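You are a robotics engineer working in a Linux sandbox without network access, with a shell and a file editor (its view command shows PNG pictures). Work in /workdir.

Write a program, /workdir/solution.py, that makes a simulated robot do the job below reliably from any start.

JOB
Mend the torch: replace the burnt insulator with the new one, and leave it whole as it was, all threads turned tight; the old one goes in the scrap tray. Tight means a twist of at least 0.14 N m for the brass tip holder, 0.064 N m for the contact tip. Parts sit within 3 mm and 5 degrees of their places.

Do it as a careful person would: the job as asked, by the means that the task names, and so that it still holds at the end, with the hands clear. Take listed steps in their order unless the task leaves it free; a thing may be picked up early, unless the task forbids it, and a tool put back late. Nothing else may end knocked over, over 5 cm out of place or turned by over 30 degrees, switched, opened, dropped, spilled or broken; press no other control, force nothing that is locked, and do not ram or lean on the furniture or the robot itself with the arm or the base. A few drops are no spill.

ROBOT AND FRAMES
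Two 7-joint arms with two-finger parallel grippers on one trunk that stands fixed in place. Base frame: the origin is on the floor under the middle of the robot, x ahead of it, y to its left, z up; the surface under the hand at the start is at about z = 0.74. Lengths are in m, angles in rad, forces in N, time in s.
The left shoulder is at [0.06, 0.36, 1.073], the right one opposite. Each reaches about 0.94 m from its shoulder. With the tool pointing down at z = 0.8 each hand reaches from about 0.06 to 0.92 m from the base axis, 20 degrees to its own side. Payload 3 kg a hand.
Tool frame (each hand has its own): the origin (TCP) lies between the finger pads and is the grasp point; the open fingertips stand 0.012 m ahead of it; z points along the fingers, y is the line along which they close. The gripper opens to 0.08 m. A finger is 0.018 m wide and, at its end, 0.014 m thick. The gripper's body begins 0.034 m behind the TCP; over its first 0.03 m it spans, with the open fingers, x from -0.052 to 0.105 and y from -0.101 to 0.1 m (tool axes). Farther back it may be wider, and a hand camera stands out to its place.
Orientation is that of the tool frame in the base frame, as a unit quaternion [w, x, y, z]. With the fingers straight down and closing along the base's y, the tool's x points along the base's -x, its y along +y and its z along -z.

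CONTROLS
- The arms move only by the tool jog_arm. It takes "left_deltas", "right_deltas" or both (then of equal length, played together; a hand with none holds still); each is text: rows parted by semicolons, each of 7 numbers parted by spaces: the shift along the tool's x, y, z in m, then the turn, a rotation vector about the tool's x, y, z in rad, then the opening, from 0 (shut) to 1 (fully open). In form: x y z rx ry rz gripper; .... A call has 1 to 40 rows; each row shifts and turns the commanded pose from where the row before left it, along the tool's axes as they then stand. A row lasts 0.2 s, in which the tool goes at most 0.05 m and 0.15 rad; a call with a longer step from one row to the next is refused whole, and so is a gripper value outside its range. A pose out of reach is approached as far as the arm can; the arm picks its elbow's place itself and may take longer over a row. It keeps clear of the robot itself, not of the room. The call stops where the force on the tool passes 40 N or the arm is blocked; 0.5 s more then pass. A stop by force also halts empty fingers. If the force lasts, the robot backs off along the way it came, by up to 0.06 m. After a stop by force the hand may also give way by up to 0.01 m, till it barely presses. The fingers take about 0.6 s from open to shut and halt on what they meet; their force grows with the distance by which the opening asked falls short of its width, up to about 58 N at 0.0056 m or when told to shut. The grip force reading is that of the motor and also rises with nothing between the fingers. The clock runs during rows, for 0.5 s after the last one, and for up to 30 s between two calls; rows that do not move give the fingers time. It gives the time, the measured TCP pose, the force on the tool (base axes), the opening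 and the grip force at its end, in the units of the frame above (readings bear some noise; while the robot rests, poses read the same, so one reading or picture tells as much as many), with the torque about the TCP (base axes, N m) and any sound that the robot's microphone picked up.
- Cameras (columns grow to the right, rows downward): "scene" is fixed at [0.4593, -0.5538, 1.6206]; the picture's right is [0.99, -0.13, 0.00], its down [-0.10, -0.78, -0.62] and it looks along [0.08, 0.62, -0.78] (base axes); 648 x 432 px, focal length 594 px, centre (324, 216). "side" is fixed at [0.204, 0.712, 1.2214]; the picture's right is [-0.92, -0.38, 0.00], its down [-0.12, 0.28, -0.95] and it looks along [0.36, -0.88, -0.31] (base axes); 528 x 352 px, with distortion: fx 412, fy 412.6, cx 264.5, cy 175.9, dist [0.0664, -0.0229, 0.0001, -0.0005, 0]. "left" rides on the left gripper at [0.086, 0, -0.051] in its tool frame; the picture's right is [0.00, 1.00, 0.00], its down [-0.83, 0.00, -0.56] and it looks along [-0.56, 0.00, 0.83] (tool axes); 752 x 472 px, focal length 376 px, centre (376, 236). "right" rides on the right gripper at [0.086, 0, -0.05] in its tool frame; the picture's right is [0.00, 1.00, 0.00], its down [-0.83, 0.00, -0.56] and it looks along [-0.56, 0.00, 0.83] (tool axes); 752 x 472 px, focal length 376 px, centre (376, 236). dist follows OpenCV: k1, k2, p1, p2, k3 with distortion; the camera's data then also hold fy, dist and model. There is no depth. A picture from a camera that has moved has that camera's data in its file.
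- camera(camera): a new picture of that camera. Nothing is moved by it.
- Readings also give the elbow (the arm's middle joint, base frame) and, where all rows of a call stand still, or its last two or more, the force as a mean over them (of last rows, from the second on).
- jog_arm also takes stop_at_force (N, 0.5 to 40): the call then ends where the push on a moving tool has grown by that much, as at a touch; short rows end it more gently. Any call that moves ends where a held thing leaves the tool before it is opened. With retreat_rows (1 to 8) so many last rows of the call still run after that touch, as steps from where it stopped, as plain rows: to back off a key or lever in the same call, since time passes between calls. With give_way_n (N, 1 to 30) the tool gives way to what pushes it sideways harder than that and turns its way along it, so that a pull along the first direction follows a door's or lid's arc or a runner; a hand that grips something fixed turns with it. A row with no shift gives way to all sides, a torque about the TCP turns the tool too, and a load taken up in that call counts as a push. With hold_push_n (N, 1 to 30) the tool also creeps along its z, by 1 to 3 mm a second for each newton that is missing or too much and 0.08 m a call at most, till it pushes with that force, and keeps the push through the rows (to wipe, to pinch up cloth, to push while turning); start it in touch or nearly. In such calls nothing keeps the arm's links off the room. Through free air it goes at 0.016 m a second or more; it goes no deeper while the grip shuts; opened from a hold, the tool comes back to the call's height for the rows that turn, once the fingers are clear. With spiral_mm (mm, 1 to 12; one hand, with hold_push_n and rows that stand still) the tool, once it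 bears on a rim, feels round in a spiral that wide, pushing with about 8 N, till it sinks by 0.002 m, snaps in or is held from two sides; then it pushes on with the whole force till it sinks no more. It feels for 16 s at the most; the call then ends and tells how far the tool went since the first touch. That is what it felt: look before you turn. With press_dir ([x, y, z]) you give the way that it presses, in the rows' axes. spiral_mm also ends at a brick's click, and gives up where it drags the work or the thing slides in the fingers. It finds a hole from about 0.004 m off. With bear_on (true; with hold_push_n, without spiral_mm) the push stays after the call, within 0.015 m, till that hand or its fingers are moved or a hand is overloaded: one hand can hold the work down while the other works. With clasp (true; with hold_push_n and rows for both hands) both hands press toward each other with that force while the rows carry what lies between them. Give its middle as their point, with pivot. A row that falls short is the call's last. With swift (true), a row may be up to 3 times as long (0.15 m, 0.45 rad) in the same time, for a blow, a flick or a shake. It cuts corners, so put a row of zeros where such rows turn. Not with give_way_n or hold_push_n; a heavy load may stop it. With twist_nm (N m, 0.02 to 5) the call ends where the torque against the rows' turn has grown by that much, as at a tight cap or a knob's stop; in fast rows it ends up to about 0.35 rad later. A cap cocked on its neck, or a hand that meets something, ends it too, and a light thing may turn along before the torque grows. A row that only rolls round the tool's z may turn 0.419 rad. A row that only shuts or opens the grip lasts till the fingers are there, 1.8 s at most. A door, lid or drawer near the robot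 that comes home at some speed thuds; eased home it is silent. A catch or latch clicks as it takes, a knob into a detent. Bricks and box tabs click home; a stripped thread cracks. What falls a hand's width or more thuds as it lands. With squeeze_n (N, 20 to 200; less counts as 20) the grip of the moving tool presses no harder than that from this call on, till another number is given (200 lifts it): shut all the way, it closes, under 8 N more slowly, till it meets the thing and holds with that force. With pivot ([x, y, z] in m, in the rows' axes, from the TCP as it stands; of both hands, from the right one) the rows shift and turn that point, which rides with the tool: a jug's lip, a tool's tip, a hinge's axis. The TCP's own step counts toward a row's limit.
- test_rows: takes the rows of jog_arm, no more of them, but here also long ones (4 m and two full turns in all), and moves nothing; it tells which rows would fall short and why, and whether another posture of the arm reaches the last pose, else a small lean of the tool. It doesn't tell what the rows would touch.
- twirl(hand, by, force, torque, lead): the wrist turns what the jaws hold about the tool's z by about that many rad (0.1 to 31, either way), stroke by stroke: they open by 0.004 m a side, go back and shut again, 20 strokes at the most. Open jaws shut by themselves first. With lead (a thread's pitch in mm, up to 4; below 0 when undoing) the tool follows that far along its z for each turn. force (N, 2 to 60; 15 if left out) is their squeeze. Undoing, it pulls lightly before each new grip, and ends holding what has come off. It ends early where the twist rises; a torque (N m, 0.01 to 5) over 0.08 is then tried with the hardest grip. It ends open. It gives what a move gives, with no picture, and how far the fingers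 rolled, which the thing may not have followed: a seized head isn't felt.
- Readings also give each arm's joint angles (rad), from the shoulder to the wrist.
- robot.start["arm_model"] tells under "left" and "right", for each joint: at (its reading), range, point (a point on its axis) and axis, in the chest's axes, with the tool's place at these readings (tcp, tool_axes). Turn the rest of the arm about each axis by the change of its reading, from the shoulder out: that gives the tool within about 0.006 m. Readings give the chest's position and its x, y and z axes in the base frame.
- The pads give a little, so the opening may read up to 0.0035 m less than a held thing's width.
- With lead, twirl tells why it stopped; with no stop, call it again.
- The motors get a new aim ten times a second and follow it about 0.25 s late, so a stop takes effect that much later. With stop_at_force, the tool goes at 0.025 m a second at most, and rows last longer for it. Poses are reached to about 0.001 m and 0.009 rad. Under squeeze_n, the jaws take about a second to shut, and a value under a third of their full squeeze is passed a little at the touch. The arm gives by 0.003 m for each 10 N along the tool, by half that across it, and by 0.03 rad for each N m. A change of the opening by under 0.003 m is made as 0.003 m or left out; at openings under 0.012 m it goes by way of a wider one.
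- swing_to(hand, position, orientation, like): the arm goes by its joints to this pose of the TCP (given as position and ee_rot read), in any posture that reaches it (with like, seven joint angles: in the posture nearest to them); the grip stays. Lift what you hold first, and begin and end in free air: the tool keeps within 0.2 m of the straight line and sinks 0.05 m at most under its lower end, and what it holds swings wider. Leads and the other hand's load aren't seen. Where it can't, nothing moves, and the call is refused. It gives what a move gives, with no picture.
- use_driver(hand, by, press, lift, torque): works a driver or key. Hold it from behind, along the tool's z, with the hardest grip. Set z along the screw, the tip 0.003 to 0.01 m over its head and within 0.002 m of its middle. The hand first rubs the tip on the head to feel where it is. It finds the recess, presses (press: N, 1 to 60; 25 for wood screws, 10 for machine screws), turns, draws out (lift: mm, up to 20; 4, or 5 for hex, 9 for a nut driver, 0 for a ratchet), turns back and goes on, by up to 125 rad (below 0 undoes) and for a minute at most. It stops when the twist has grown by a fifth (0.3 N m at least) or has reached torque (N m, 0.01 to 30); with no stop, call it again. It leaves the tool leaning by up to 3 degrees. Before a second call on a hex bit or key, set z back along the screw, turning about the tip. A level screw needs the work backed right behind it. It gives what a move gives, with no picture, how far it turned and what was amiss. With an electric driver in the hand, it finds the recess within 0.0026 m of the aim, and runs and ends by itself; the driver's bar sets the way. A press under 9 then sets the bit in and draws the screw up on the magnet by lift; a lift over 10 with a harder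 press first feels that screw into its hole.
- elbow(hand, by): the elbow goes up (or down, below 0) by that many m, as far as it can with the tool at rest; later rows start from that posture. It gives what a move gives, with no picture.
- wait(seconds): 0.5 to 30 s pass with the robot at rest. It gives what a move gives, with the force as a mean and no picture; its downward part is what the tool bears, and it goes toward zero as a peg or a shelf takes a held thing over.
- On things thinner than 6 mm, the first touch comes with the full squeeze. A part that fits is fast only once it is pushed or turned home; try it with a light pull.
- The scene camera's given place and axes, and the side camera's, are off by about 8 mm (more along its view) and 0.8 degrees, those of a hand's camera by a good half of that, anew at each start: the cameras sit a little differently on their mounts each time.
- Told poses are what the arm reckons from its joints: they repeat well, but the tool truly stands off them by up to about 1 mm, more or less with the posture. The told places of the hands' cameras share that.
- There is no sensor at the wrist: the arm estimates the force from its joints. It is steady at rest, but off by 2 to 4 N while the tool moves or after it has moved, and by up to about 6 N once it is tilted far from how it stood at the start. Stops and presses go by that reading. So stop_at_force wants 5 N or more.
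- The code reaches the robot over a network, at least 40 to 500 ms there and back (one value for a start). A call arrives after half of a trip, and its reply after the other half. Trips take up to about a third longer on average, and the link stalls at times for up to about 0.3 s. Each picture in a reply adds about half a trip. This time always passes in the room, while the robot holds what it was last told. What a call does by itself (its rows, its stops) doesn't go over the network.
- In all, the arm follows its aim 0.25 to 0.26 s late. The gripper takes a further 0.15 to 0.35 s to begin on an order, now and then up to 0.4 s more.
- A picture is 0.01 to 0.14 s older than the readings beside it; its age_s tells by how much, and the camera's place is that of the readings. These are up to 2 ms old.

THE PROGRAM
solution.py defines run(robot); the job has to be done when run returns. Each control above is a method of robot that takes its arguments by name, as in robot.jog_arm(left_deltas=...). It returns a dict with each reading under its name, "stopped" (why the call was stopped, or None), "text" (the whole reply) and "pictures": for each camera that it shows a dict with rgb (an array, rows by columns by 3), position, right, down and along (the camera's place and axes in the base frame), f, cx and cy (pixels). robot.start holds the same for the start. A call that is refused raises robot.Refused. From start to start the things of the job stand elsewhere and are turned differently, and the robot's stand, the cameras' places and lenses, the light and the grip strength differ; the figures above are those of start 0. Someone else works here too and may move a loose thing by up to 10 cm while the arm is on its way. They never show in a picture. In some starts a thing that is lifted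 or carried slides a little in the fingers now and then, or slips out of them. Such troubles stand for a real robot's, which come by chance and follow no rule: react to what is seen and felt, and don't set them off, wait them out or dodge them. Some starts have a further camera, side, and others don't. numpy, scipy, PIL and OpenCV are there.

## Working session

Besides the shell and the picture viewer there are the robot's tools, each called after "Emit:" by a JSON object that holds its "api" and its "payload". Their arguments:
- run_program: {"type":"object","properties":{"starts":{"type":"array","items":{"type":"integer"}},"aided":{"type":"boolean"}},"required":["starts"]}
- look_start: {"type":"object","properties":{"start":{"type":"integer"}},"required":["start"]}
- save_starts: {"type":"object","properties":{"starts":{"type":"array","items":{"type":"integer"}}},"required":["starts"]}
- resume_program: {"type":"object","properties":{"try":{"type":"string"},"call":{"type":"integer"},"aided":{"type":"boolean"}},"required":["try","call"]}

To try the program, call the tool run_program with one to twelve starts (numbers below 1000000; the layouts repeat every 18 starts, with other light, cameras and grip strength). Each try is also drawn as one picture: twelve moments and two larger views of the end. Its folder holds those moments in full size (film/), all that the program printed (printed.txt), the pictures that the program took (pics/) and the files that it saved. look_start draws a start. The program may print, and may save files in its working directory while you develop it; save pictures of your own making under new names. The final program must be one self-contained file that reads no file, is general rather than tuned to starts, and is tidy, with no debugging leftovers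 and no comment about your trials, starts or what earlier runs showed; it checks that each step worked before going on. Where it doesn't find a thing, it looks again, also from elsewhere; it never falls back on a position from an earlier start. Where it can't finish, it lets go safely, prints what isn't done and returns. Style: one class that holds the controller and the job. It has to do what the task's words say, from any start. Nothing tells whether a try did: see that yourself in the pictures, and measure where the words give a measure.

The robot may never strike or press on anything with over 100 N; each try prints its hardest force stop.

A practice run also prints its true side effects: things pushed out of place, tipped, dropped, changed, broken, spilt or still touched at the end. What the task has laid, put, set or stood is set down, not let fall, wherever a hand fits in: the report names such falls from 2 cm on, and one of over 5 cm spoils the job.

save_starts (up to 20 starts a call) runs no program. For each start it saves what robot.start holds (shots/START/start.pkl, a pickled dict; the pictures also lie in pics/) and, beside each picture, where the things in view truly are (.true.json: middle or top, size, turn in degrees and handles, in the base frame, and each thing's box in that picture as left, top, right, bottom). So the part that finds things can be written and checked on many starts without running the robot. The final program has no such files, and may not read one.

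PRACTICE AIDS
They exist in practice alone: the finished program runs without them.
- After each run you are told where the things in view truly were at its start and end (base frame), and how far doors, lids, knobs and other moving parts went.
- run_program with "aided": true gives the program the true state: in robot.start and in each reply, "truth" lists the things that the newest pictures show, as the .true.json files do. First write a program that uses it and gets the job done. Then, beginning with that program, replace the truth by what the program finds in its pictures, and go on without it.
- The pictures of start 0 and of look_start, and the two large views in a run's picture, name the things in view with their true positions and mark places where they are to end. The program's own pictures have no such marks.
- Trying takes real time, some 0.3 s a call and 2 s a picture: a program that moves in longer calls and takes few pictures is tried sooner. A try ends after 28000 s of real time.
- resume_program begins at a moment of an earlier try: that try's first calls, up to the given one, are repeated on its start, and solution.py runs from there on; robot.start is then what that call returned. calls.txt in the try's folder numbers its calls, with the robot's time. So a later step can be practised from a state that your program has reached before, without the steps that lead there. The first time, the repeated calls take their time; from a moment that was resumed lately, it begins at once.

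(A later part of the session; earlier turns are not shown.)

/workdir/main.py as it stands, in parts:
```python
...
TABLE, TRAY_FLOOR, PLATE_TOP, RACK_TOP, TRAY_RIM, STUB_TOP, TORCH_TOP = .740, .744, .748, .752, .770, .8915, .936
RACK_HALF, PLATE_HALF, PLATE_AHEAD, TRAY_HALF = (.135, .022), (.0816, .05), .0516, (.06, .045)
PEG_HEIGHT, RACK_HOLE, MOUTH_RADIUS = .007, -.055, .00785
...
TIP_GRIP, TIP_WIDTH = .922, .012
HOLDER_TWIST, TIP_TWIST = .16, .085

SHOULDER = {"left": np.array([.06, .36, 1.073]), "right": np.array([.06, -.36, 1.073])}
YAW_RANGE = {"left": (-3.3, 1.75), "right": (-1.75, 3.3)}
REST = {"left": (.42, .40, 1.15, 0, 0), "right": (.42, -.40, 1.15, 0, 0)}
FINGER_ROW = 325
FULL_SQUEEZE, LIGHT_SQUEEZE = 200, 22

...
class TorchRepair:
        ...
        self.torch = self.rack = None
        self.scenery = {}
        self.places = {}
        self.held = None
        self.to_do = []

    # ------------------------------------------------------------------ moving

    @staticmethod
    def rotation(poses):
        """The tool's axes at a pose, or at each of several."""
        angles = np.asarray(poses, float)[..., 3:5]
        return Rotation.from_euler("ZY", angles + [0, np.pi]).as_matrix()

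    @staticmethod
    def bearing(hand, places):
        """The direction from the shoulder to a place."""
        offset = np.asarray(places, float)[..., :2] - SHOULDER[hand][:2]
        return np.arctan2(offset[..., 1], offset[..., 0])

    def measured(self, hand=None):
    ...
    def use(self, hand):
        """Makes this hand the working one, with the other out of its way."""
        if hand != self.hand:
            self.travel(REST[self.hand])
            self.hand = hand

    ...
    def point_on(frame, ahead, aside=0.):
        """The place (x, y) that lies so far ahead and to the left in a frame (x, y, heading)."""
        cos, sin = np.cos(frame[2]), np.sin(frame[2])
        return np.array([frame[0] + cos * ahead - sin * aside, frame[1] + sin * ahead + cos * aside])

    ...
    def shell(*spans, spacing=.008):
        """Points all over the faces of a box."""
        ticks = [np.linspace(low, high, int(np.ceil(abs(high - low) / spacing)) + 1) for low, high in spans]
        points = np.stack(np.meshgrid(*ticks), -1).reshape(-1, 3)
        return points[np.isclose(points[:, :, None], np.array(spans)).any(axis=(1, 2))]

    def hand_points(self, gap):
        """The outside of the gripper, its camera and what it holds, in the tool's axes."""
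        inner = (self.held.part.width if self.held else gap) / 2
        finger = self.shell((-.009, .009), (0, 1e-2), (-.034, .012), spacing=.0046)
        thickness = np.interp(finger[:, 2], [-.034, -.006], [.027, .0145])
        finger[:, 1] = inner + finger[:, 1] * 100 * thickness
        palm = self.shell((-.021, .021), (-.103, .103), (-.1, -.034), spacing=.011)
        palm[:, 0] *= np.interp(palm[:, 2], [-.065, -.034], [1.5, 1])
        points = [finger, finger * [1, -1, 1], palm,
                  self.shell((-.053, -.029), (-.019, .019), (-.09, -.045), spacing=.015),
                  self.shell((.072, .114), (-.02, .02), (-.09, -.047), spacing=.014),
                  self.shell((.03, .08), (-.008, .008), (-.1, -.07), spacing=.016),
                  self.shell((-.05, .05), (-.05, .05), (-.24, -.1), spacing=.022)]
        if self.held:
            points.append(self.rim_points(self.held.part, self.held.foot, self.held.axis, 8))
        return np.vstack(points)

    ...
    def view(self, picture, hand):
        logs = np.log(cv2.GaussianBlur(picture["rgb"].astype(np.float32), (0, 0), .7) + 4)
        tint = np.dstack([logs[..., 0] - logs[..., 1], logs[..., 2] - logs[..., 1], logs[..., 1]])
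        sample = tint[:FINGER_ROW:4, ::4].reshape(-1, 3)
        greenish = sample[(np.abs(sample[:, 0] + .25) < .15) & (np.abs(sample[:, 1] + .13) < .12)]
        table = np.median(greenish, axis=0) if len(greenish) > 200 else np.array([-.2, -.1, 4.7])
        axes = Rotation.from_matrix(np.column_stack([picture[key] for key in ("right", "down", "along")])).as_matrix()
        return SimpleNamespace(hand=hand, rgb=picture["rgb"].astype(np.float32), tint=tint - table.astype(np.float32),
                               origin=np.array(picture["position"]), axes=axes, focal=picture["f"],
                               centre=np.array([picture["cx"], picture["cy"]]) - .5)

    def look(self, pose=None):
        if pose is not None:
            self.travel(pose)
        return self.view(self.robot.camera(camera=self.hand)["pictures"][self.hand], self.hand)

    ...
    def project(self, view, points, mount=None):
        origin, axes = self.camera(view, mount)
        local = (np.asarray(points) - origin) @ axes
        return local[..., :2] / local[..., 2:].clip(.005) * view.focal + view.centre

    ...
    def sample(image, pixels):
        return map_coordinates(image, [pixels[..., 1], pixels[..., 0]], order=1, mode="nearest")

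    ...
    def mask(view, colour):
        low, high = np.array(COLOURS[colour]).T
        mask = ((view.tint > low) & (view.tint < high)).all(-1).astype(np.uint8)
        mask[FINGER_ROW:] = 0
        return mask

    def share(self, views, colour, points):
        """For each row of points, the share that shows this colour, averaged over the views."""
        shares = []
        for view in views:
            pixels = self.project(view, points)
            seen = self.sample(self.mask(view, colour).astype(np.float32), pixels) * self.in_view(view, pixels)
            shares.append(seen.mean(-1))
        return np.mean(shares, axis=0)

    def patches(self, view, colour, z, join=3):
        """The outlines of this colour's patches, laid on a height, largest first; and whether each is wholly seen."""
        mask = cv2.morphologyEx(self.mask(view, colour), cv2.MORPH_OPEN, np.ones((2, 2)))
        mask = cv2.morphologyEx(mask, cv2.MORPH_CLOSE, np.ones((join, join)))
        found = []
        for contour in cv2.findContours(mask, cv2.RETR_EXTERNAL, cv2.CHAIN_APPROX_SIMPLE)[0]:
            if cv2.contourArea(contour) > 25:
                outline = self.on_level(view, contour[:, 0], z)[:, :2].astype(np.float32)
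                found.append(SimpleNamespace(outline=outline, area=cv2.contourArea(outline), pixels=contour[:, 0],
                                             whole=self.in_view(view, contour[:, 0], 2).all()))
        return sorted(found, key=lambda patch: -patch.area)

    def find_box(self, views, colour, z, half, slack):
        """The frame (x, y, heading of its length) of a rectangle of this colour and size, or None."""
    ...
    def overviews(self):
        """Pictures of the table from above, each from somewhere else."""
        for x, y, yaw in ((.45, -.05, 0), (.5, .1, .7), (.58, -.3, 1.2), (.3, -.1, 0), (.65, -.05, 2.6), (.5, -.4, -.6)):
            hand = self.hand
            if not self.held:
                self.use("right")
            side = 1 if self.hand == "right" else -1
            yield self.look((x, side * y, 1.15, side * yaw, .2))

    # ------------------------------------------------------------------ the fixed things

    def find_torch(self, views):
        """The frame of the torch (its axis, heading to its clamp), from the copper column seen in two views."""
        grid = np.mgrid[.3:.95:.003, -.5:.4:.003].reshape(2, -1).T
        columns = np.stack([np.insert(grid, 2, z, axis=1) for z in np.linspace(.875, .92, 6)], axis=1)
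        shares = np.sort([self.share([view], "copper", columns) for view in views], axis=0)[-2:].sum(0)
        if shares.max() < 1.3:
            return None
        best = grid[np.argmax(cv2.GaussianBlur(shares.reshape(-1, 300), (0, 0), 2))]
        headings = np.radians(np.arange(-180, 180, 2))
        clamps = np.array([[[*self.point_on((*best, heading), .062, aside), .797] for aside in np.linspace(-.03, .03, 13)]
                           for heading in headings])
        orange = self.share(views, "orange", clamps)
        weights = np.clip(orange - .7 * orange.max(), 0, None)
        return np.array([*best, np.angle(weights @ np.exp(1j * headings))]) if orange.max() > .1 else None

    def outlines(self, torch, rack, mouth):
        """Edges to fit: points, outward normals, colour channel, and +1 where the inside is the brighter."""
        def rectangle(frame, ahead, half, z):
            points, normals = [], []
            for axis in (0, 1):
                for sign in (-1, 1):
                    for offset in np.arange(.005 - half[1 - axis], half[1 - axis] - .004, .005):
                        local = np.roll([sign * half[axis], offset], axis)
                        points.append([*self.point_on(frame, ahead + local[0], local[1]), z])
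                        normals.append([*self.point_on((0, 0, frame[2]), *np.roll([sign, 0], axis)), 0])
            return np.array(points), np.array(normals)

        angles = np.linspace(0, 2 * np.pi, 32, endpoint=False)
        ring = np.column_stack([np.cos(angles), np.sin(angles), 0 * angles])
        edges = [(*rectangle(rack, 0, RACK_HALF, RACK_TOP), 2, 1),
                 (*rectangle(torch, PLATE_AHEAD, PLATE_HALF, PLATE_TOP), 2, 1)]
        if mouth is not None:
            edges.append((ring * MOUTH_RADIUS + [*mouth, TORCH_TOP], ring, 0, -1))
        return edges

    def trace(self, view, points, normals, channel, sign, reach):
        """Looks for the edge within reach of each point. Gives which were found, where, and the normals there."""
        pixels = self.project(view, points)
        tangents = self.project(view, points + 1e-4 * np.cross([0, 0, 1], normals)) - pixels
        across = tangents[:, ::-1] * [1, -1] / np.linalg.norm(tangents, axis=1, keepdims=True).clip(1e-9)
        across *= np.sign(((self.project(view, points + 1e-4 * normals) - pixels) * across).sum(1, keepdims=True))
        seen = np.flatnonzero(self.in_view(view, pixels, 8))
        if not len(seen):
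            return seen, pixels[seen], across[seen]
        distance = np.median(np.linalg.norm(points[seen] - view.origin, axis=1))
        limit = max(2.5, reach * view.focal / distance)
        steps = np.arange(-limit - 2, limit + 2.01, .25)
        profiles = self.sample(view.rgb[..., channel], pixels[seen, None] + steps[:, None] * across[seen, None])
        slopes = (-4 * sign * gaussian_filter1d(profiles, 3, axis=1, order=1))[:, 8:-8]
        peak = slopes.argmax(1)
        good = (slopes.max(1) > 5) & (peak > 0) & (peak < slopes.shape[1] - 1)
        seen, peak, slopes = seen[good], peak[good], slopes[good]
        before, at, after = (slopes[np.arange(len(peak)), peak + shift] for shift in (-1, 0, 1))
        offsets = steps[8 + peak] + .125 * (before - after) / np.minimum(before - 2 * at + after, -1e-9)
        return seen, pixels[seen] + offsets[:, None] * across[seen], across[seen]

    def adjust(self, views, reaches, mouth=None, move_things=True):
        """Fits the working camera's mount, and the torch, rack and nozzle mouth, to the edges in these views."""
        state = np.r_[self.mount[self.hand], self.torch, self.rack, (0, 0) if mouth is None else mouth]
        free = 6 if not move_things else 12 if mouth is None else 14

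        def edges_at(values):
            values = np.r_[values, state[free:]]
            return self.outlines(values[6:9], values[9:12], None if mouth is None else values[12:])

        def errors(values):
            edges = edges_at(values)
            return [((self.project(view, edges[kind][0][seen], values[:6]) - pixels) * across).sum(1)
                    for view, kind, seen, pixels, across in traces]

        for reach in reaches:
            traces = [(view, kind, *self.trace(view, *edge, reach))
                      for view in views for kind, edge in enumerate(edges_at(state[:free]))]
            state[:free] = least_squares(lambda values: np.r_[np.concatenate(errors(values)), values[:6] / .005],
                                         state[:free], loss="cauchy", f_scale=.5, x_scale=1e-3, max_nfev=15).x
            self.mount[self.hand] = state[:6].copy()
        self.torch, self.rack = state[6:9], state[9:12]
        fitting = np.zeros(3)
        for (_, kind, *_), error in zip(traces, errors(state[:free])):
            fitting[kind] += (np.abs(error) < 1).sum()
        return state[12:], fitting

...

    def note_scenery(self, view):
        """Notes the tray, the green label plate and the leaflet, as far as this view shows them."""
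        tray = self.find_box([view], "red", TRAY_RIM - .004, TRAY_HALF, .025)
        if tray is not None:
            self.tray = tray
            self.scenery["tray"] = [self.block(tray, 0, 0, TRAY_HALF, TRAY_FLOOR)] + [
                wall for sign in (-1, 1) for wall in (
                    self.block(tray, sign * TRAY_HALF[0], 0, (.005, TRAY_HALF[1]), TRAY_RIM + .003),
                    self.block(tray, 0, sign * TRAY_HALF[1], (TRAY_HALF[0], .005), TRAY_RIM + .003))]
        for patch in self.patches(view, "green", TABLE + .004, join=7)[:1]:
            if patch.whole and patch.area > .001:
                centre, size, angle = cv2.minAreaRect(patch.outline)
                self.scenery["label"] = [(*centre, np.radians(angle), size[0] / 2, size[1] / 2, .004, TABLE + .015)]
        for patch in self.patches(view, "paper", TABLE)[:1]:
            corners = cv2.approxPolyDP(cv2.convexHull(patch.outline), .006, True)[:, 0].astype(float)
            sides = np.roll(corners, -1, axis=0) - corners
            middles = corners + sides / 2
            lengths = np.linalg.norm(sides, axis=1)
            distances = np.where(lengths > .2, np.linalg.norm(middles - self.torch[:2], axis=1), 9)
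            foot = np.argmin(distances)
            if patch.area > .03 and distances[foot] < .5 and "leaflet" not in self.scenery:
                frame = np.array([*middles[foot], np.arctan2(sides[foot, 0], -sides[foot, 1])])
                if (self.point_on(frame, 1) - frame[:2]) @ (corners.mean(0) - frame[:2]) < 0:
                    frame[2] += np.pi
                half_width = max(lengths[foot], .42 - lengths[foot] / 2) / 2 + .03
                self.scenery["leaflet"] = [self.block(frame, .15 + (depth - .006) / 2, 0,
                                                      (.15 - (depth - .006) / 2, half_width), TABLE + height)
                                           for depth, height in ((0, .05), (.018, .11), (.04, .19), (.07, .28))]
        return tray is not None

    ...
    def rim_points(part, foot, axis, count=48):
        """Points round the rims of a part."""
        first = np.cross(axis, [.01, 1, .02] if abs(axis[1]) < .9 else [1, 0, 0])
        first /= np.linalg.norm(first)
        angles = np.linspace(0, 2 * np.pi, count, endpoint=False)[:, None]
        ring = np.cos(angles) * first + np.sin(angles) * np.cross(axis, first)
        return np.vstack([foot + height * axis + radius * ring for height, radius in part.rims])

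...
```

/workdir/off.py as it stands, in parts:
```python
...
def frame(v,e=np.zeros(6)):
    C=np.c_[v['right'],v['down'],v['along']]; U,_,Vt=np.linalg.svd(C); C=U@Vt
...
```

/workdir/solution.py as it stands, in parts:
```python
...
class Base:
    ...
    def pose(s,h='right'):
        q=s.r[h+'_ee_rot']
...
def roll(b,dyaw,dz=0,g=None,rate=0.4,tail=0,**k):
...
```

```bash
            print("ON", part.name, short, self.measured() - pose, self.reading["right_wrist_force"])
            if part is NOZZLE:
                self.go(z=pose[2] - .005, step=.001)
                print("SNAP", self.measured() - pose, self.reading["right_wrist_force"], self.reading["text"][-60:])
                self.go(z=pose[2], step=.002)
            self.let_go()
        self.go(z=self.top_under(NOZZLE if part in (NOZZLE, HOLDER) else part) + .02, step=.01)

    def fetch(self, part):
        """Takes a part from the rack."""
        place = self.places[part]
        self.travel(place.pose + [0, 0, part.rims[-1][0] - part.grip + .022, 0, 0])
        self.set_gap(part.width + .012)
        del self.places[part]
        if not self.take(part, place.pose, place):
            raise RuntimeError(f"the {part.name} was not on its peg")
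        self.go(z=place.pose[2] + .02, step=.004)
        self.look()

    def scrap(self):
        """Stands the held part in the tray."""
        for view in self.overviews():
            if self.note_scenery(view):
                break
        else:
            raise RuntimeError("the scrap tray was not found")
        poses = []
        for ahead in (-.02, 0, .02):
            for lean in (0, -.15, .15, -.3, .3, -.45, .45):
                for yaw in np.arange(-4.2, 4.3, .2):
                    pose = np.array([0, 0, 0, yaw, lean])
                    rims = self.rim_points(BURNT, self.held.foot, self.held.axis, 8) @ self.rotation(pose).T
                    pose[:3] = np.r_[self.point_on(self.tray, ahead) - rims.mean(0)[:2], TRAY_FLOOR - rims[:, 2].min()]
                    poses.append([*pose, .01 * abs(lean) + .05 * abs(ahead)])
        poses = np.array(poses)
        best, clearance = self.choose("right", poses[:, :5], BURNT.width + .007, poses[:, 5], .006)
        if clearance <= .001:
            raise RuntimeError("the tray is out of reach")
        pose = poses[best, :5]
        self.look(pose + [0, 0, .07, 0, 0])
        self.go(z=pose[2] + .01, step=.01)
        print("SCRAP", self.lower(pose[2]), pose, clearance)
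        self.let_go(.007)
        self.go(z=pose[2] + .05, step=.01)

    # ------------------------------------------------------------------ the job

    def run(self):
        self.survey()
        for part in (NOZZLE, HOLDER, DIFFUSER, RING):
            self.take_off(part)
            self.set_down(np.r_[self.point_on(self.rack, part.peg), RACK_TOP], PEG_HEIGHT)
        self.take_off(BURNT)
        self.scrap()
        self.pick_up(NEW)
        self.look()
        self.put_on()
        for part in (RING, DIFFUSER, HOLDER, NOZZLE):
            self.fetch(part)
            self.put_on()
        self.look((*self.axis, .99, self.work_yaw(), 0))
        self.travel(REST["right"])


def run(robot):
    TorchRepair(robot).run()
E
cat > dev.py <<'E'


# ---- practice only: logs every call with the truth beside it
import pickle as _pickle, time as _time, traceback as _tb
np.set_printoptions(suppress=True, precision=4, linewidth=200)
class _Spy:
    def __init__(s, robot):
        s.r = robot; s.start = robot.start; s.Refused = robot.Refused; s.log = []; s.job = None; s.t = 0
    def __getattr__(s, name):
        def call(**k):
            out = getattr(s.r, name)(**k)
            s.t = out.get('time', s.t)
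            held = s.job.held if s.job else None
            s.log.append(dict(n=len(s.log) + 1, call=name, args=k, where=[f.name for f in _tb.extract_stack()[:-1]][-6:],
                              out={a: b for a, b in out.items() if a != 'pictures'},
                              held=held and (held.part.name, held.foot.copy(), held.axis.copy())))
            heard = [l for l in out['text'].split('\n') if l.startswith('heard')]
            if heard or out.get('stopped'): print('  [%d t=%.0f]' % (len(s.log), s.t), s.log[-1]['where'][-4:-1], heard, (out.get('stopped') or '')[:90], flush=True)
            return out
        return call
def run(robot):
    spy = _Spy(robot); job = spy.job = TorchRepair(spy)
    try: job.run()
    except Exception: print(_tb.format_exc())
    finally:
        print('calls', len(spy.log), 'time', spy.t, 'cpu', _time.process_time(), 'axis', getattr(job, 'axis', None), 'torch', job.torch, 'rack', job.rack, 'mount', job.mount)
        _pickle.dump(spy.log, open('log.pkl', 'wb'))
E
cat > t1.py <<'E'
import pickle,json,glob,time,numpy as np
from types import SimpleNamespace
import main
np.set_printoptions(suppress=True,precision=4,linewidth=200)
for s in range(18):
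    st=pickle.load(open(f'shots/{s}/start.pkl','rb'))
    T={}
    for f in glob.glob(f'shots/{s}/pics/*.true.json'):
        for t in json.load(open(f))['things']: T[t['name']]=t
    j=main.TorchRepair(SimpleNamespace(start=st)); t0=time.time()
    V=[j.view(st['pictures'][h],h) for h in('right','left')]
    j.torch=j.find_torch(V); j.rack=j.find_box(V,'blue',.752,main.RACK_HALF,.025)
    X,Y,_=T['gas nozzle']['centre']
    print(s,'torch',None if j.torch is None else j.torch-[X,Y,0],'rack',j.rack-[X,Y-.22,0],end=' ')
    if j.torch is None: j.torch=np.array([X,Y,0])
    for v in V:
        if j.note_scenery(v): print('tray',j.tray[:2]-T['torch scrap']['top'][:2],end=' ')
        q=j.spot(v,main.NEW)
        print('new',q and (q.middle[:2]-T['new insulator']['centre'][:2],round(q.size,2)),end=' ')
    print(np.array(j.scenery.get('leaflet',[[]])[0])[:5],'label' in j.scenery,'%.1fs'%(time.time()-t0))
print(j.rotation([0,0,0,0,0]),j.rotation([0,0,0,.5,.3]),j.aim)
E
python3 t1.py
```

```text
0 torch [-0.002   0.002   0.2432] rack [-0.002   0.0034  1.5712] tray [ 0.0006 -0.0023] new (array([0.0003, 0.0025]), 1.43) new (array([-0.0048,  0.0061]), 1.28) [0.9439 0.007  0.1713 0.153  0.242 ] True 0.4s
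1 torch [0.004  0.011  0.0929] rack [0.0008 0.0043 1.5738] new (array([0.0004, 0.0069]), 1.48) tray [0.0074 0.0056] new (array([0.0059, 0.0073]), 1.34) [ 0.9037 -0.0415  0.3308  0.153   0.2255] True 0.4s
2 torch [-0.002   0.001   0.1719] rack [-0.0015  0.0023  1.57  ] tray [-0.0023 -0.0058] new (array([-0.0002,  0.0014]), 1.25) tray [ 0.0056 -0.0014] new (array([ 0.0057, -0.0077]), 2.02) [] True 0.4s
3 torch None rack [-0.0044  0.0038  1.5596] tray [-0.0008 -0.006 ] new (array([-0.0012,  0.0035]), 1.35) new (array([0.0013, 0.0001]), 1.88) [] True 0.4s
4 torch [0.001  0.003  0.1894] rack [0.0021 0.0027 1.5719] new (array([0.0148, 0.0179]), 0.66) tray [ 0.004 -0.002] new (array([ 0.0066, -0.0062]), 1.66) [ 0.9657 -0.1245 -0.1031  0.153   0.2473] True 0.4s
5 torch [-0.008   0.      0.1522] rack [-0.0095 -0.0017  1.5713] tray [-0.011  -0.0067] new (array([-0.0074, -0.0004]), 1.16) new (array([0.0003, 0.0042]), 1.32) [] True 0.4s
6 torch None rack [ 0.0054 -0.0013  1.583 ] new (array([ 0.0027, -0.002 ]), 1.26) tray [-0.0006  0.0002] new None [ 1.0078 -0.2429  0.2306  0.153   0.2377] True 0.4s
7 torch [-0.002   0.01   -0.1215] rack [0.0025 0.0046 1.5714] new (array([0.0056, 0.0094]), 1.53) new (array([-0.0018, -0.0026]), 1.35) [ 0.9294  0.0035 -0.0418  0.153   0.2456] True 0.4s
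8 torch [-0.004   0.004   0.0045] rack [-0.0041  0.0043  1.5795] tray [-0.0074  0.0011] new (array([-0.0061,  0.0023]), 1.24) new None [] True 0.4s
9 torch None rack [-0.0028  0.0063  1.5704] new (array([-0.0001,  0.0113]), 1.87) tray [-0.0024  0.0019] new (array([-0.0034,  0.0041]), 1.5) [] True 0.3s
10 torch [-0.004   0.004   0.0251] rack [-0.0045 -0.0057  1.572 ] new (array([-0.0006,  0.0054]), 1.45) tray [0.0008 0.0004] new (array([ 0.0075, -0.0038]), 1.56) [ 0.9847 -0.1387 -0.2441  0.153   0.2471] True 0.4s
11 torch [0.001  0.     0.2362] rack [-0.0015 -0.011   1.575 ] tray [-0.0029 -0.0067] new (array([ 0.0021, -0.001 ]), 1.84) tray [0.0012 0.0028] new (array([0.0034, 0.0039]), 1.39) [ 1.0942 -0.0579  0.3672  0.153   0.2392] True 0.4s
12 torch [-0.006   0.003   0.0641] rack [-0.011   0.0026  1.5703] new (array([-0.0106,  0.0048]), 1.62) new (array([-0.001 , -0.0018]), 1.2) [ 0.9929 -0.0087  0.2075  0.153   0.2428] True 0.5s
13 torch [0.002  0.005  0.0235] rack [-0.006   0.0029  1.5722] new (array([-0.0026,  0.0015]), 1.44) tray [-0.002  -0.0037] new (array([-0.0003,  0.0005]), 1.31) [0.9297 0.0332 0.1653 0.153  0.24  ] True 0.5s
14 torch [0.006  0.003  0.0372] rack [ 0.0006 -0.005   1.5726] tray [-0.0011 -0.0057] new (array([ 0.0019, -0.0021]), 1.41) new (array([ 0.0017, -0.0018]), 1.5) [] True 0.4s
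15 torch [ 0.007 -0.002  0.269] rack [ 0.0065 -0.0016  1.5585] new None tray [0.0058 0.002 ] new (array([0.0054, 0.0031]), 1.2) [ 0.9641 -0.0271 -0.1006  0.153   0.2408] True 0.3s
16 torch None rack [0.0015 0.0031 1.5735] tray [0.0009 0.0001] new (array([0.0024, 0.0032]), 1.28) new None [ 0.9597 -0.0712  0.0731  0.153   0.2413] True 0.4s
17 torch [ 0.006   0.009  -0.0365] rack [-0.006  -0.0035  1.5712] new (array([-0.0037, -0.0031]), 1.33) tray [0.0075 0.0096] new (array([0.0113, 0.0077]), 1.25) [ 1.0862 -0.0099 -0.1741  0.153   0.2407] True 0.4s
[[-1.  0.  0.]
 [ 0.  1.  0.]
 [-0.  0. -1.]] [[-0.8384 -0.4794 -0.2593]
 [-0.458   0.8776 -0.1417]
 [ 0.2955 -0.     -0.9553]] {'left': array([ 0.5076,  0.1936,  1.1401,  0.002 , -0.002 ]), 'right': array([ 0.6054, -0.2451,  1.211 ,  0.002 , -0.002 ])}
```

```bash
cd /workdir && python3 - <<'E'
import re
s=open('main.py').read()
def rep(a,b,c=1):
    global s
    assert s.count(a)>=1,a
    s=s.replace(a,b) if c==0 else s.replace(a,b,c)
rep("FINGER_ROW = 325\n","")
rep('''    def hand_points(self, gap):
        """The outside of the gripper, its camera and what it holds, in the tool's axes."""
        inner = (self.held.part.width if self.held else gap) / 2
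        finger = self.shell((-.009, .009), (0, 1e-2), (-.034, .012), spacing=.0046)
        thickness = np.interp(finger[:, 2], [-.034, -.006], [.027, .0145])
        finger[:, 1] = inner + finger[:, 1] * 100 * thickness
        palm''','''    def finger_points(self, gap):
        finger = self.shell((-.009, .009), (0, .0145), (-.034, .012), spacing=.0046)
        finger[:, 1] = gap / 2 + finger[:, 1] * np.interp(finger[:, 2], [-.034, -.006], [1.85, 1])
        return [finger, finger * [1, -1, 1]]

    def hand_points(self, gap):
        """The outside of the gripper, its camera and what it holds, in the tool's axes."""
        palm''')
rep("points = [finger, finger * [1, -1, 1], palm,","points = [*self.finger_points(self.held.width if self.held else gap), palm,")
rep("sample = tint[:FINGER_ROW:4, ::4]","sample = tint[::4, ::4]")
rep('''        return SimpleNamespace(hand=hand, rgb=picture["rgb"].astype(np.float32), tint=tint - table.astype(np.float32),
                               origin=np.array(picture["position"]), axes=axes, focal=picture["f"],
                               centre=np.array([picture["cx"], picture["cy"]]) - .5)
''','''        view = SimpleNamespace(hand=hand, rgb=picture["rgb"].astype(np.float32), tint=tint - table.astype(np.float32),
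                               origin=np.array(picture["position"]), axes=axes, focal=picture["f"],
                               centre=np.array([picture["cx"], picture["cy"]]) - .5, pose=self.measured(hand))
        own = self.finger_points(self.reading[hand + "_finger_gap"])
        if self.held and hand == self.hand:
            own.append(self.rim_points(self.held.part, self.held.foot, self.held.axis, 12))
        clear = np.ones(tint.shape[:2], np.uint8)
        for points in own:
            pixels = self.project(view, view.pose[:3] + points @ self.rotation(view.pose).T)
            cv2.fillConvexPoly(clear, cv2.convexHull(pixels.astype(np.int32)), 0)
        view.clear = cv2.erode(clear, np.ones((51, 51)))
        view.inside = cv2.erode(view.clear, np.ones((7, 7)), borderValue=0)
        return view
''')
rep('''    @staticmethod
    def in_view(view, pixels, border=4):
        return ((pixels > border) & (pixels < [view.rgb.shape[1] - border, FINGER_ROW - border])).all(-1)
''','''    @staticmethod
    def in_view(view, pixels):
        return map_coordinates(view.inside, [pixels[..., 1], pixels[..., 0]], order=0) > 0
''')
rep('''        mask = ((view.tint > low) & (view.tint < high)).all(-1).astype(np.uint8)
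        mask[FINGER_ROW:] = 0
        return mask
''','''        return ((view.tint > low) & (view.tint < high)).all(-1) * view.clear
''')
rep("self.in_view(view, contour[:, 0], 2)","self.in_view(view, contour[:, 0])")
rep("self.in_view(view, pixels, 8)","self.in_view(view, pixels)")
rep('''        for x, y, yaw in ((.45, -.05, 0), (.5, .1, .7), (.58, -.3, 1.2), (.3, -.1, 0), (.65, -.05, 2.6), (.5, -.4, -.6)):
            hand = self.hand
            if not self.held:
                self.use("right")
            side = 1 if self.hand == "right" else -1
            yield self.look((x, side * y, 1.15, side * yaw, .2))
''','''        for x, y, z, yaw, lean in OVERVIEWS:
            if not self.held:
                self.use("right")
            side = 1 if self.hand == "right" else -1
            yield self.look((x, side * y, z, side * yaw, lean))
''')
rep('''FULL_SQUEEZE, LIGHT''','''OVERVIEWS = ((.42, 0, 1.2, 0, 0), (.68, .04, 1.1, -.6, .3), (.68, -.2, 1.1, 1.6, .2), (.55, .1, 1.15, 1.2, .1),
             (.55, -.3, 1.15, -1.2, .1), (.6, -.1, 1.15, 3.1, .2))
FULL_SQUEEZE, LIGHT''')
a=s.index("    def find_torch"); b=s.index("    def outlines")
s=s[:a]+'''    def find_torch(self, views):
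        """The place of the torch's axis, where two views agree on a copper column, or None."""
        grid = np.mgrid[.3:.95:.003, -.5:.4:.003]
        places = grid.reshape(2, -1).T
        columns = np.stack([np.insert(places, 2, z, axis=1) for z in np.linspace(.875, .92, 6)], axis=1)
        shares = np.sort([self.share([view], "copper", columns) for view in views], axis=0)[-2:].sum(0)
        smooth = cv2.GaussianBlur(shares.reshape(grid.shape[1:]), (0, 0), 2)
        return places[np.argmax(smooth)] if shares.max() > 1.3 else None

    def find_heading(self, views, axis):
        """The way from the torch's axis to its clamp: the one in which its plate covers the table."""
        headings = np.radians(np.arange(-180, 180, 1))
        shares = []
        for spread in (-.004, .004):
            points, normals = self.rectangle((0, 0, 0), PLATE_AHEAD, PLATE_HALF, PLATE_TOP)
            turned = (points + spread * normals) @ Rotation.from_euler("Z", -headings[:, None]).as_matrix()
            shares.append(self.share(views, "table", turned + [*axis, 0]))
        return headings[np.argmax(shares[1] - shares[0])]

    def rectangle(self, frame, ahead, half, z):
        """Points along the sides of a level rectangle, and their outward normals."""
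        points, normals = [], []
        for axis in (0, 1):
            for sign in (-1, 1):
                for offset in np.arange(.005 - half[1 - axis], half[1 - axis] - .004, .005):
                    local = np.roll([sign * half[axis], offset], axis)
                    points.append([*self.point_on(frame, ahead + local[0], local[1]), z])
                    normals.append([*self.point_on((0, 0, frame[2]), *np.roll([sign, 0], axis)), 0])
        return np.array(points), np.array(normals)

    def outlines(self, rack, torch=None):
        """Edges to fit: points, outward normals, colour channel, and +1 where the inside is the brighter."""
        edges = [(*self.rectangle(rack, 0, RACK_HALF, RACK_TOP), 2, 1)]
        if torch is not None:
            edges += [(*self.rectangle(torch[2:], PLATE_AHEAD, PLATE_HALF, PLATE_TOP), 2, 1),
                      (CIRCLE * MOUTH_RADIUS + [*torch[:2], TORCH_TOP], CIRCLE, 0, -1)]
        return edges

'''+s[s.index("    def trace"):]
a=s.index("    def adjust"); b=s.index("    def note_scenery")
s=s[:a]+'''    def adjust(self, views, reaches, state, free):
        """Fits the first `free` values of the state to the edges in these views, and counts the points that then fit.

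        The state is the camera's mount (6), the rack (3) and, if given, the nozzle's mouth (2) and the torch's plate (3).
        """
        state = np.array(state)

        def edges_at(values):
            values = np.r_[values, state[free:]]
            return self.outlines(values[6:9], values[9:] if len(values) > 9 else None)

        def errors(values):
            edges = edges_at(values)
            return [((self.project(view, edges[kind][0][seen], values[:6]) - pixels) * across).sum(1)
                    for view, kind, seen, pixels, across in traces]

        for reach in reaches:
            traces = [(view, kind, *self.trace(view, *edge, reach))
                      for view in views for kind, edge in enumerate(edges_at(state[:free]))]
            state[:free] = least_squares(lambda values: np.r_[np.concatenate(errors(values)), values[:6] / .005],
                                         state[:free], loss="cauchy", f_scale=.5, x_scale=1e-3, max_nfev=15).x
            self.mount[self.hand] = state[:6].copy()
        fitting = np.zeros(3)
        for (_, kind, *_), error in zip(traces, errors(state[:free])):
            fitting[kind] += (np.abs(error) < 1).sum()
        return state, fitting

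    def find_mouth(self, views, near):
        """The middle of the nozzle's mouth: a bright rim round a dark bore."""
        centres = np.mgrid[-.014:.0141:.0005, -.014:.0141:.0005].reshape(2, -1).T + near
        contrast = np.zeros(len(centres))
        for view in views:
            for radius, sign in ((MOUTH_RADIUS + .001, 1), (MOUTH_RADIUS - .001, -1)):
                pixels = self.project(view, np.insert(centres, 2, TORCH_TOP, axis=1)[:, None] + radius * CIRCLE)
                contrast += sign * self.sample(np.log(view.rgb[..., 0] + 10), pixels).mean(1)
        return centres[np.argmax(contrast)]

    def survey(self):
        """Finds the torch and the rack, first roughly, then to a fraction of a millimetre."""
        views = [self.view(self.robot.start["pictures"][hand], hand) for hand in ("right", "left")]
        self.hand = "left"
        self.use("right")
        for view in self.overviews():
            views.insert(0, view)
            axis, rack = self.find_torch(views), self.find_box(views, "blue", RACK_TOP, RACK_HALF, .025)
            if axis is not None and rack is not None:
                break
        else:
            raise RuntimeError("the torch and its rack were not found")
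        self.torch, self.rack = np.r_[axis, self.find_heading(views, axis)], rack
        for turn in (0, .4):
            over_torch = [self.look((*axis, .985, self.bearing("right", axis) + yaw - turn, 0))
                          for yaw in (-.9, .4, 1.6, 2.8)]
            over_rack = [self.look((*rack[:2], .95, self.bearing("right", rack) + yaw - turn, 0)) for yaw in (3.1, 1.6, 0)]
            close = over_torch + over_rack
            state, _ = self.adjust(close + views[:1], (.012, .008, .005, .003, .002), np.r_[np.zeros(6), rack], 9)
            mouth = self.find_mouth(over_torch, axis)
            state = np.r_[state, mouth, mouth, self.find_heading(close, mouth)]
            print("ROUGH", state)
            state, fitting = self.adjust(close, (.002, .001, .001), state, len(state))
            print("FINE", state, fitting)
            if (fitting > (150, 100, 60)).all():
                break
        else:
            raise RuntimeError("the torch and its rack could not be measured")
        self.rack, self.axis, self.torch = state[6:9], state[9:11], state[11:]
        ends = np.array([[*self.point_on(self.rack, sign * RACK_HOLE), RACK_TOP] for sign in (1, -1)])
        brightness = sum(self.sample(view.tint[..., 2], self.project(view, ends)) for view in over_rack[::2])
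        self.rack[2] += np.pi * (brightness[0] > brightness[1])
        self.calibrated.add("right")
        for view in views[::-1]:
            if view.hand == "right":
                self.note_scenery(view)

    def calibrate_left(self):
        """Fits the left camera's mount to the torch's plate and the rack, whose places are known by now."""
        if "left" not in self.calibrated:
            self.use("left")
            place = (min(self.torch[0], .62), self.torch[1] + .08)
            views = [self.look((*place, 1.03, yaw, 0)) for yaw in (-.2, -1.4, -2.6)]
            print("LEFT", self.adjust(views, (.009, .006, .004, .002, .0015), np.r_[np.zeros(6), self.rack, self.axis, self.torch], 6))
            self.calibrated.add("left")

'''+s[b:]
rep("HOLDER_TWIST, TIP_TWIST = .16, .085\n","HOLDER_TWIST, TIP_TWIST = .16, .085\nCIRCLE = np.array([[np.cos(angle), np.sin(angle), 0] for angle in np.arange(32) * np.pi / 16])\n")
open('main.py','w').write(s)
E
sed -i 's/    j.torch=j.find_torch(V); /    j.torch=j.find_torch(V); j.torch=None if j.torch is None else np.r_[j.torch,j.find_heading(V,j.torch)]; /' t1.py; python3 t1.py; cat main.py dev.py > solution.py
```

```text
0 torch [-0.002   0.002   0.0349] rack [-0.002   0.0034  1.5712] tray [ 0.0006 -0.0023] new (array([0.0004, 0.0024]), 1.43) new (array([-0.0048,  0.0061]), 1.32) [0.9439 0.007  0.1713 0.153  0.242 ] True 0.4s
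1 torch [ 0.004   0.011  -0.0175] rack [0.0008 0.0043 1.5738] new (array([0.0004, 0.0069]), 1.47) tray [0.0074 0.0056] new (array([0.0059, 0.0073]), 1.34) [ 0.9037 -0.0415  0.3308  0.153   0.2255] True 0.4s
2 torch [-0.002   0.001  -0.0524] rack [-0.0015  0.0023  1.57  ] tray [-0.0023 -0.0058] new (array([-0.0002,  0.0014]), 1.25) tray [ 0.0055 -0.0013] new (array([ 0.0068, -0.0053]), 1.51) [ 1.1186 -0.0192  0.3215  0.153   0.2396] True 0.3s
3 torch None rack [-0.0044  0.0038  1.5596] tray [-0.0008 -0.006 ] new (array([-0.0012,  0.0035]), 1.35) tray [-0.0071  0.0026] new (array([0.0013, 0.0007]), 1.92) [1.0323 0.0014 0.1955 0.153  0.2394] True 0.3s
4 torch [ 0.001   0.003  -0.0175] rack [0.0021 0.0027 1.5719] new (array([0.0148, 0.0179]), 0.66) tray [ 0.004 -0.002] new (array([ 0.0066, -0.0062]), 1.66) [ 0.9647 -0.1237 -0.1155  0.153   0.2492] True 0.3s
5 torch None rack [-0.0095 -0.0016  1.5713] tray [-0.011  -0.0067] new (array([-0.0074, -0.0004]), 1.16) tray [-0.0025  0.0056] new (array([0.0002, 0.0036]), 1.33) [ 0.9561 -0.0569  0.0546  0.153   0.24  ] True 0.3s
6 torch None rack [ 0.0054 -0.0013  1.5832] new (array([ 0.0027, -0.002 ]), 1.25) tray [-0.0005  0.0003] new None [ 1.0089 -0.2411  0.2299  0.153   0.2432] True 0.3s
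7 torch [-0.002   0.01   -0.0349] rack [0.0025 0.0046 1.5714] new (array([0.0056, 0.0094]), 1.53) new (array([-0.0018, -0.0026]), 1.35) [ 0.9303  0.005  -0.054   0.153   0.2477] True 0.4s
8 torch [-0.004   0.004   0.0175] rack [-0.0041  0.0043  1.5795] tray [-0.0074  0.001 ] new (array([-0.0061,  0.0023]), 1.24) new None [ 1.0415 -0.0222 -0.2811  0.153   0.2438] True 0.5s
9 torch None rack [-0.0028  0.0063  1.5704] new (array([0.0003, 0.0096]), 1.87) tray [-0.0024  0.0019] new (array([-0.0034,  0.0041]), 1.5) [ 1.104  -0.2185  0.0918  0.153   0.178 ] True 0.3s
10 torch [-0.004   0.004  -0.0524] rack [-0.0045 -0.0057  1.572 ] new (array([-0.0006,  0.0054]), 1.44) tray [0.0008 0.0004] new (array([ 0.0073, -0.0037]), 1.56) [ 0.9836 -0.1387 -0.2489  0.153   0.2465] True 0.4s
11 torch [ 0.004   0.     -0.0175] rack [-0.0015 -0.011   1.575 ] tray [-0.0029 -0.0066] new (array([ 0.002 , -0.0011]), 1.82) tray [0.0012 0.0028] new (array([0.0034, 0.0039]), 1.39) [ 1.1237 -0.1291  0.3787  0.153   0.1727] True 0.4s
12 torch [-0.006   0.003  -0.0524] rack [-0.011   0.0026  1.5703] new (array([-0.0106,  0.0048]), 1.62) new (array([-0.0016, -0.0033]), 1.19) [ 0.9929 -0.0087  0.2075  0.153   0.2428] True 0.4s
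13 torch [ 0.002   0.005  -0.0524] rack [-0.006   0.0029  1.5722] new (array([-0.0026,  0.0015]), 1.43) tray [-0.002  -0.0037] new (array([-0.0003,  0.0005]), 1.32) [ 1.0809 -0.0172  1.6702  0.153   0.31  ] True 0.5s
14 torch [ 0.006   0.003  -0.0698] rack [ 0.0006 -0.005   1.5726] tray [-0.0011 -0.0057] new (array([ 0.0019, -0.0021]), 1.41) new (array([ 0.0017, -0.0018]), 1.51) [ 1.0623 -0.2511 -0.211   0.153   0.2158] True 0.4s
15 torch [ 0.007  -0.005   0.0698] rack [ 0.0065 -0.0016  1.5585] new None tray [0.0058 0.002 ] new (array([0.0053, 0.003 ]), 1.21) [ 0.9632 -0.0272 -0.1051  0.153   0.2403] True 0.5s
16 torch None rack [0.0015 0.0032 1.5735] tray [0.0008 0.0002] new (array([0.0024, 0.0032]), 1.28) new None [ 0.9727 -0.0591  0.0746  0.153   0.2448] True 0.4s
17 torch [ 0.006   0.009  -0.1047] rack [-0.006  -0.0035  1.5712] new (array([-0.0037, -0.0031]), 1.33) tray [0.0075 0.0096] new (array([0.0109, 0.0075]), 1.26) [ 1.0861 -0.0081 -0.1835  0.153   0.2426] True 0.4s
[[-1.  0.  0.]
 [ 0.  1.  0.]
 [-0.  0. -1.]] [[-0.8384 -0.4794 -0.2593]
 [-0.458   0.8776 -0.1417]
 [ 0.2955 -0.     -0.9553]] {'left': array([ 0.5076,  0.1936,  1.1401,  0.002 , -0.002 ]), 'right': array([ 0.6054, -0.2451,  1.211 ,  0.002 , -0.002 ])}
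```

Emit:
{"api": "run_program", "payload": {"starts": [0], "aided": true}}

```text
start 0: the program ran to its end; ended at 558 s after 315 calls; force stops 0; side effects: none; picture: runs/015_start0/film.png
truly, at the start (base frame, m): new insulator middle [0.57, -0.001, 0.75], turned 67.0 degrees; steel nozzle ring middle [0.59, -0.1, 0.861], turned -90.0 degrees; contact tip middle [0.59, -0.1, 0.917], turned -90.0 degrees; gas nozzle middle [0.59, -0.1, 0.902], turned -90.0 degrees; burnt insulator middle [0.59, -0.1, 0.855], turned -90.0 degrees; torch scrap top [0.467, 0.049, 0.744], turned 2.0 degrees
truly, at the end (base frame, m): new insulator middle [0.59, -0.1, 0.855], turned 52.0 degrees; steel nozzle ring middle [0.59, -0.1, 0.861], turned -92.0 degrees; contact tip middle [0.59, -0.1, 0.917], turned -24.0 degrees; gas nozzle middle [0.59, -0.1, 0.901], turned -90.0 degrees; burnt insulator middle [0.467, 0.051, 0.754], turned -87.0 degrees; torch scrap top [0.467, 0.049, 0.744], turned 2.0 degrees
ring -9.999999999998899e-05 [-0.0001 -0.0003 -0.0001  0.0001 -0.0014] [0.6, 0.3, 1.4]
ON diffuser -0.0004999999999999449 [ 0.0002 -0.0001 -0.0005  0.0001 -0.0043] [-0.5, 1.0, 0.9]
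  [239 t=397] ['put_on', 'lower', 'go'] [] stopped in row 7 (right hand): the force on the tool changed by as much as was asked; the 
ON tip holder 0.000500000000000056 [ 0.0005  0.0004  0.0043 -0.0037 -0.0012]
PULL 0.0 9.7
  [266 t=464] ['run', 'run', 'put_on'] [] the twist at the wrist rose to the torque asked for
TWIRL tip holder 1.324]
chest position: [0.0, -0.0, 1.0726]
chest axes: [[1.0, 0.0, 0.0], [0.0, 1.0, 0.0], [0.0, 0.0, 1.0]]
fingers rolled: 0.035
strokes: 2
stopped: the twist at the wrist rose to the torque asked for
TIGHT tip holder [0.0, -0.16, 0.23] 
chest position: [0.0, -0.0, 1.0726]
chest axes: [[1.0, 0.0, 0.0], [0.0, 1.0, 0.0], [0.0, 0.0, 1.0]]
  [275 t=490] ['run', 'run', 'put_on'] [] the twist at the wrist rose to the torque asked for
TWIRL contact tip .3339]
chest position: [0.0, -0.0, 1.0726]
chest axes: [[1.0, 0.0, 0.0], [0.0, 1.0, 0.0], [0.0, 0.0, 1.0]]
fingers rolled: 0.035
strokes: 2
stopped: the twist at the wrist rose to the torque asked for
TIGHT contact tip [0.26, -0.02, -0.02] 
chest position: [0.0, -0.0, 1.0726]
chest axes: [[1.0, 0.0, 0.0], [0.0, 1.0, 0.0], [0.0, 0.0, 1.0]]
TIGHT tip holder [0.02, -0.08, 0.13] 
chest position: [0.0, -0.0, 1.0726]
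chest axes: [[1.0, 0.0, 0.0], [0.0, 1.0, 0.0], [0.0, 0.0, 1.0]]
  [302 t=540] ['put_on', 'lower', 'go'] [] stopped in row 6 (right hand): the force on the tool changed by as much as was asked; the 
  [303 t=541] ['put_on', 'lower', 'go'] [] stopped in row 4 (right hand): the force on the tool changed by as much as was asked; the 
  [304 t=542] ['put_on', 'lower', 'go'] [] stopped in row 4 (right hand): the force on the tool changed by as much as was asked; the 
  [305 t=544] ['put_on', 'lower', 'go'] [] stopped in row 4 (right hand): the force on the tool changed by as much as was asked; the 
ON gas nozzle 0.008499999999999952 [ 0.0003 -0.0002  0.0085  0.0029 -0.0029] [-0.4, 0.2, 2.5]
  [306 t=547] ['run', 'put_on', 'go'] ['heard: snap'] 
SNAP [ 0.0009 -0.0003 -0.0002  0.0029 -0.0014] [-0.5, -0.5, 12.1] , 0.0002], [0.0, 1.0, 0.0], [-0.0002, 0.0, 1.0]]
heard: snap
calls 315 time 558.4 cpu 26.063552268 axis [ 0.5893 -0.1   ] torch [ 0.5895 -0.1    -0.0019] rack [ 0.5892 -0.3201  1.5716] mount {'left': array([0., 0., 0., 0., 0., 0.]), 'right': array([-0.0004,  0.0027, -0.0021,  0.0036, -0.0018, -0.0024])}
```

```bash
cd /workdir && ls runs/015_start0; head -40 runs/015_start0/printed.txt | cut -c1-250
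```

```text
calls.txt
film
film.png
log.pkl
pics
printed.txt
solution.py
ROUGH [-0.0006  0.0023 -0.0017  0.003  -0.0013 -0.0027  0.5893 -0.32    1.572   0.5895 -0.1     0.5895 -0.1    -0.0349]
FINE [-0.0004  0.0027 -0.0021  0.0036 -0.0018 -0.0024  0.5892 -0.3201  1.5716  0.5893 -0.1     0.5895 -0.1    -0.0019] [556. 437. 108.]
  [30 t=47] ['run', 'take_off', 'go'] ['heard: pop'] 
SET gas nozzle 0.0004999999999999449 [0.0001 0.0003 0.0005 0.003  0.    ] 0.2238
PULL 0.0034000000000000696 0.5
  [71 t=120] ['set_down', 'lower', 'go'] [] stopped in row 11 (right hand): the force on the tool changed by as much as was asked; the
  [72 t=121] ['set_down', 'lower', 'go'] [] stopped in row 2 (right hand): the force on the tool changed by as much as was asked; the 
  [73 t=123] ['set_down', 'lower', 'go'] [] stopped in row 2 (right hand): the force on the tool changed by as much as was asked; the 
  [74 t=124] ['set_down', 'lower', 'go'] [] stopped in row 2 (right hand): the force on the tool changed by as much as was asked; the 
SET tip holder 0.0020000000000000018 [ 0.0004 -0.0002  0.002   0.0056  0.0018] 0.04058603548557624
SET diffuser 0.000500000000000056 [ 0.0002  0.0001  0.0005 -0.0018  0.0022] 0.025799999999999823
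  [109 t=172] ['set_down', 'lower', 'go'] [] stopped in row 11 (right hand): the force on the tool changed by as much as was asked; the
SET nozzle ring 0.0025999999999999357 [ 0.0006 -0.0002  0.0026  0.0028 -0.0007] 0.01200000000000001
SCRAP 0.0 [0.4666 0.0501 0.7588 1.6    0.    ] 0.016800000000000148
LOCATED new insulator [ 0.5699 -0.0016  0.74  ] [0. 0. 1.] 0.0007963584266351463
PLAN namespace(hand='right', pose=array([ 0.5699, -0.0016,  0.766 ,  1.3   ,  0.    ]), width=np.float64(0.02), gap=np.float64(0.032), plain=np.False_, merit=np.float64(0.003), clearance=np.float64(0.007116938762990838))
SET new insulator 0.00019999999999997797 [ 0.0001 -0.0005  0.0002 -0.0028 -0.0014] 0.04006217628173049
LOCATED new insulator [ 0.4732 -0.104   0.74  ] [0. 0. 1.] 0.0010167746295706437
LOCATED new insulator [ 0.4726 -0.1025  0.74  ] [0. 0. 1.] 0.0008432531253864639
PLAN namespace(hand='right', pose=array([ 0.4726, -0.1025,  0.755 ,  1.    ,  0.    ]), width=np.float64(0.027), gap=np.float64(0.039), plain=np.True_, merit=np.float64(0.007), clearance=np.float64(0.018000000000000016))
ON new insulator -0.00029999999999996696 [ 0.0002  0.0002 -0.0003  0.0001  0.    ] [0.4, 0.6, 3.4]
  [206 t=346] ['put_on', 'lower', 'go'] [] stopped in row 27 (right hand): the force on the tool changed by as much as was asked; the
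ON nozzle ring -9.999999999998899e-05 [-0.0001 -0.0003 -0.0001  0.0001 -0.0014] [0.6, 0.3, 1.4]
ON diffuser -0.0004999999999999449 [ 0.0002 -0.0001 -0.0005  0.0001 -0.0043] [-0.5, 1.0, 0.9]
  [239 t=397] ['put_on', 'lower', 'go'] [] stopped in row 7 (right hand): the force on the tool changed by as much as was asked; the 
ON tip holder 0.000500000000000056 [ 0.0005  0.0004  0.0043 -0.0037 -0.0012]
PULL 0.0 9.7
  [266 t=464] ['run', 'run', 'put_on'] [] the twist at the wrist rose to the torque asked for
TWIRL tip holder 1.324]
chest position: [0.0, -0.0, 1.0726]
chest axes: [[1.0, 0.0, 0.0], [0.0, 1.0, 0.0], [0.0, 0.0, 1.0]]
fingers rolled: 0.035
strokes: 2
stopped: the twist at the wrist rose to the torque asked for
TIGHT tip holder [0.0, -0.16, 0.23] 
chest position: [0.0, -0.0, 1.0726]
chest axes: [[1.0, 0.0, 0.0], [0.0, 1.0, 0.0], [0.0, 0.0, 1.0]]
  [275 t=490] ['run', 'run', 'put_on'] [] the twist at the wrist rose to the torque asked for
TWIRL contact tip .3339]
chest position: [0.0, -0.0, 1.0726]
```

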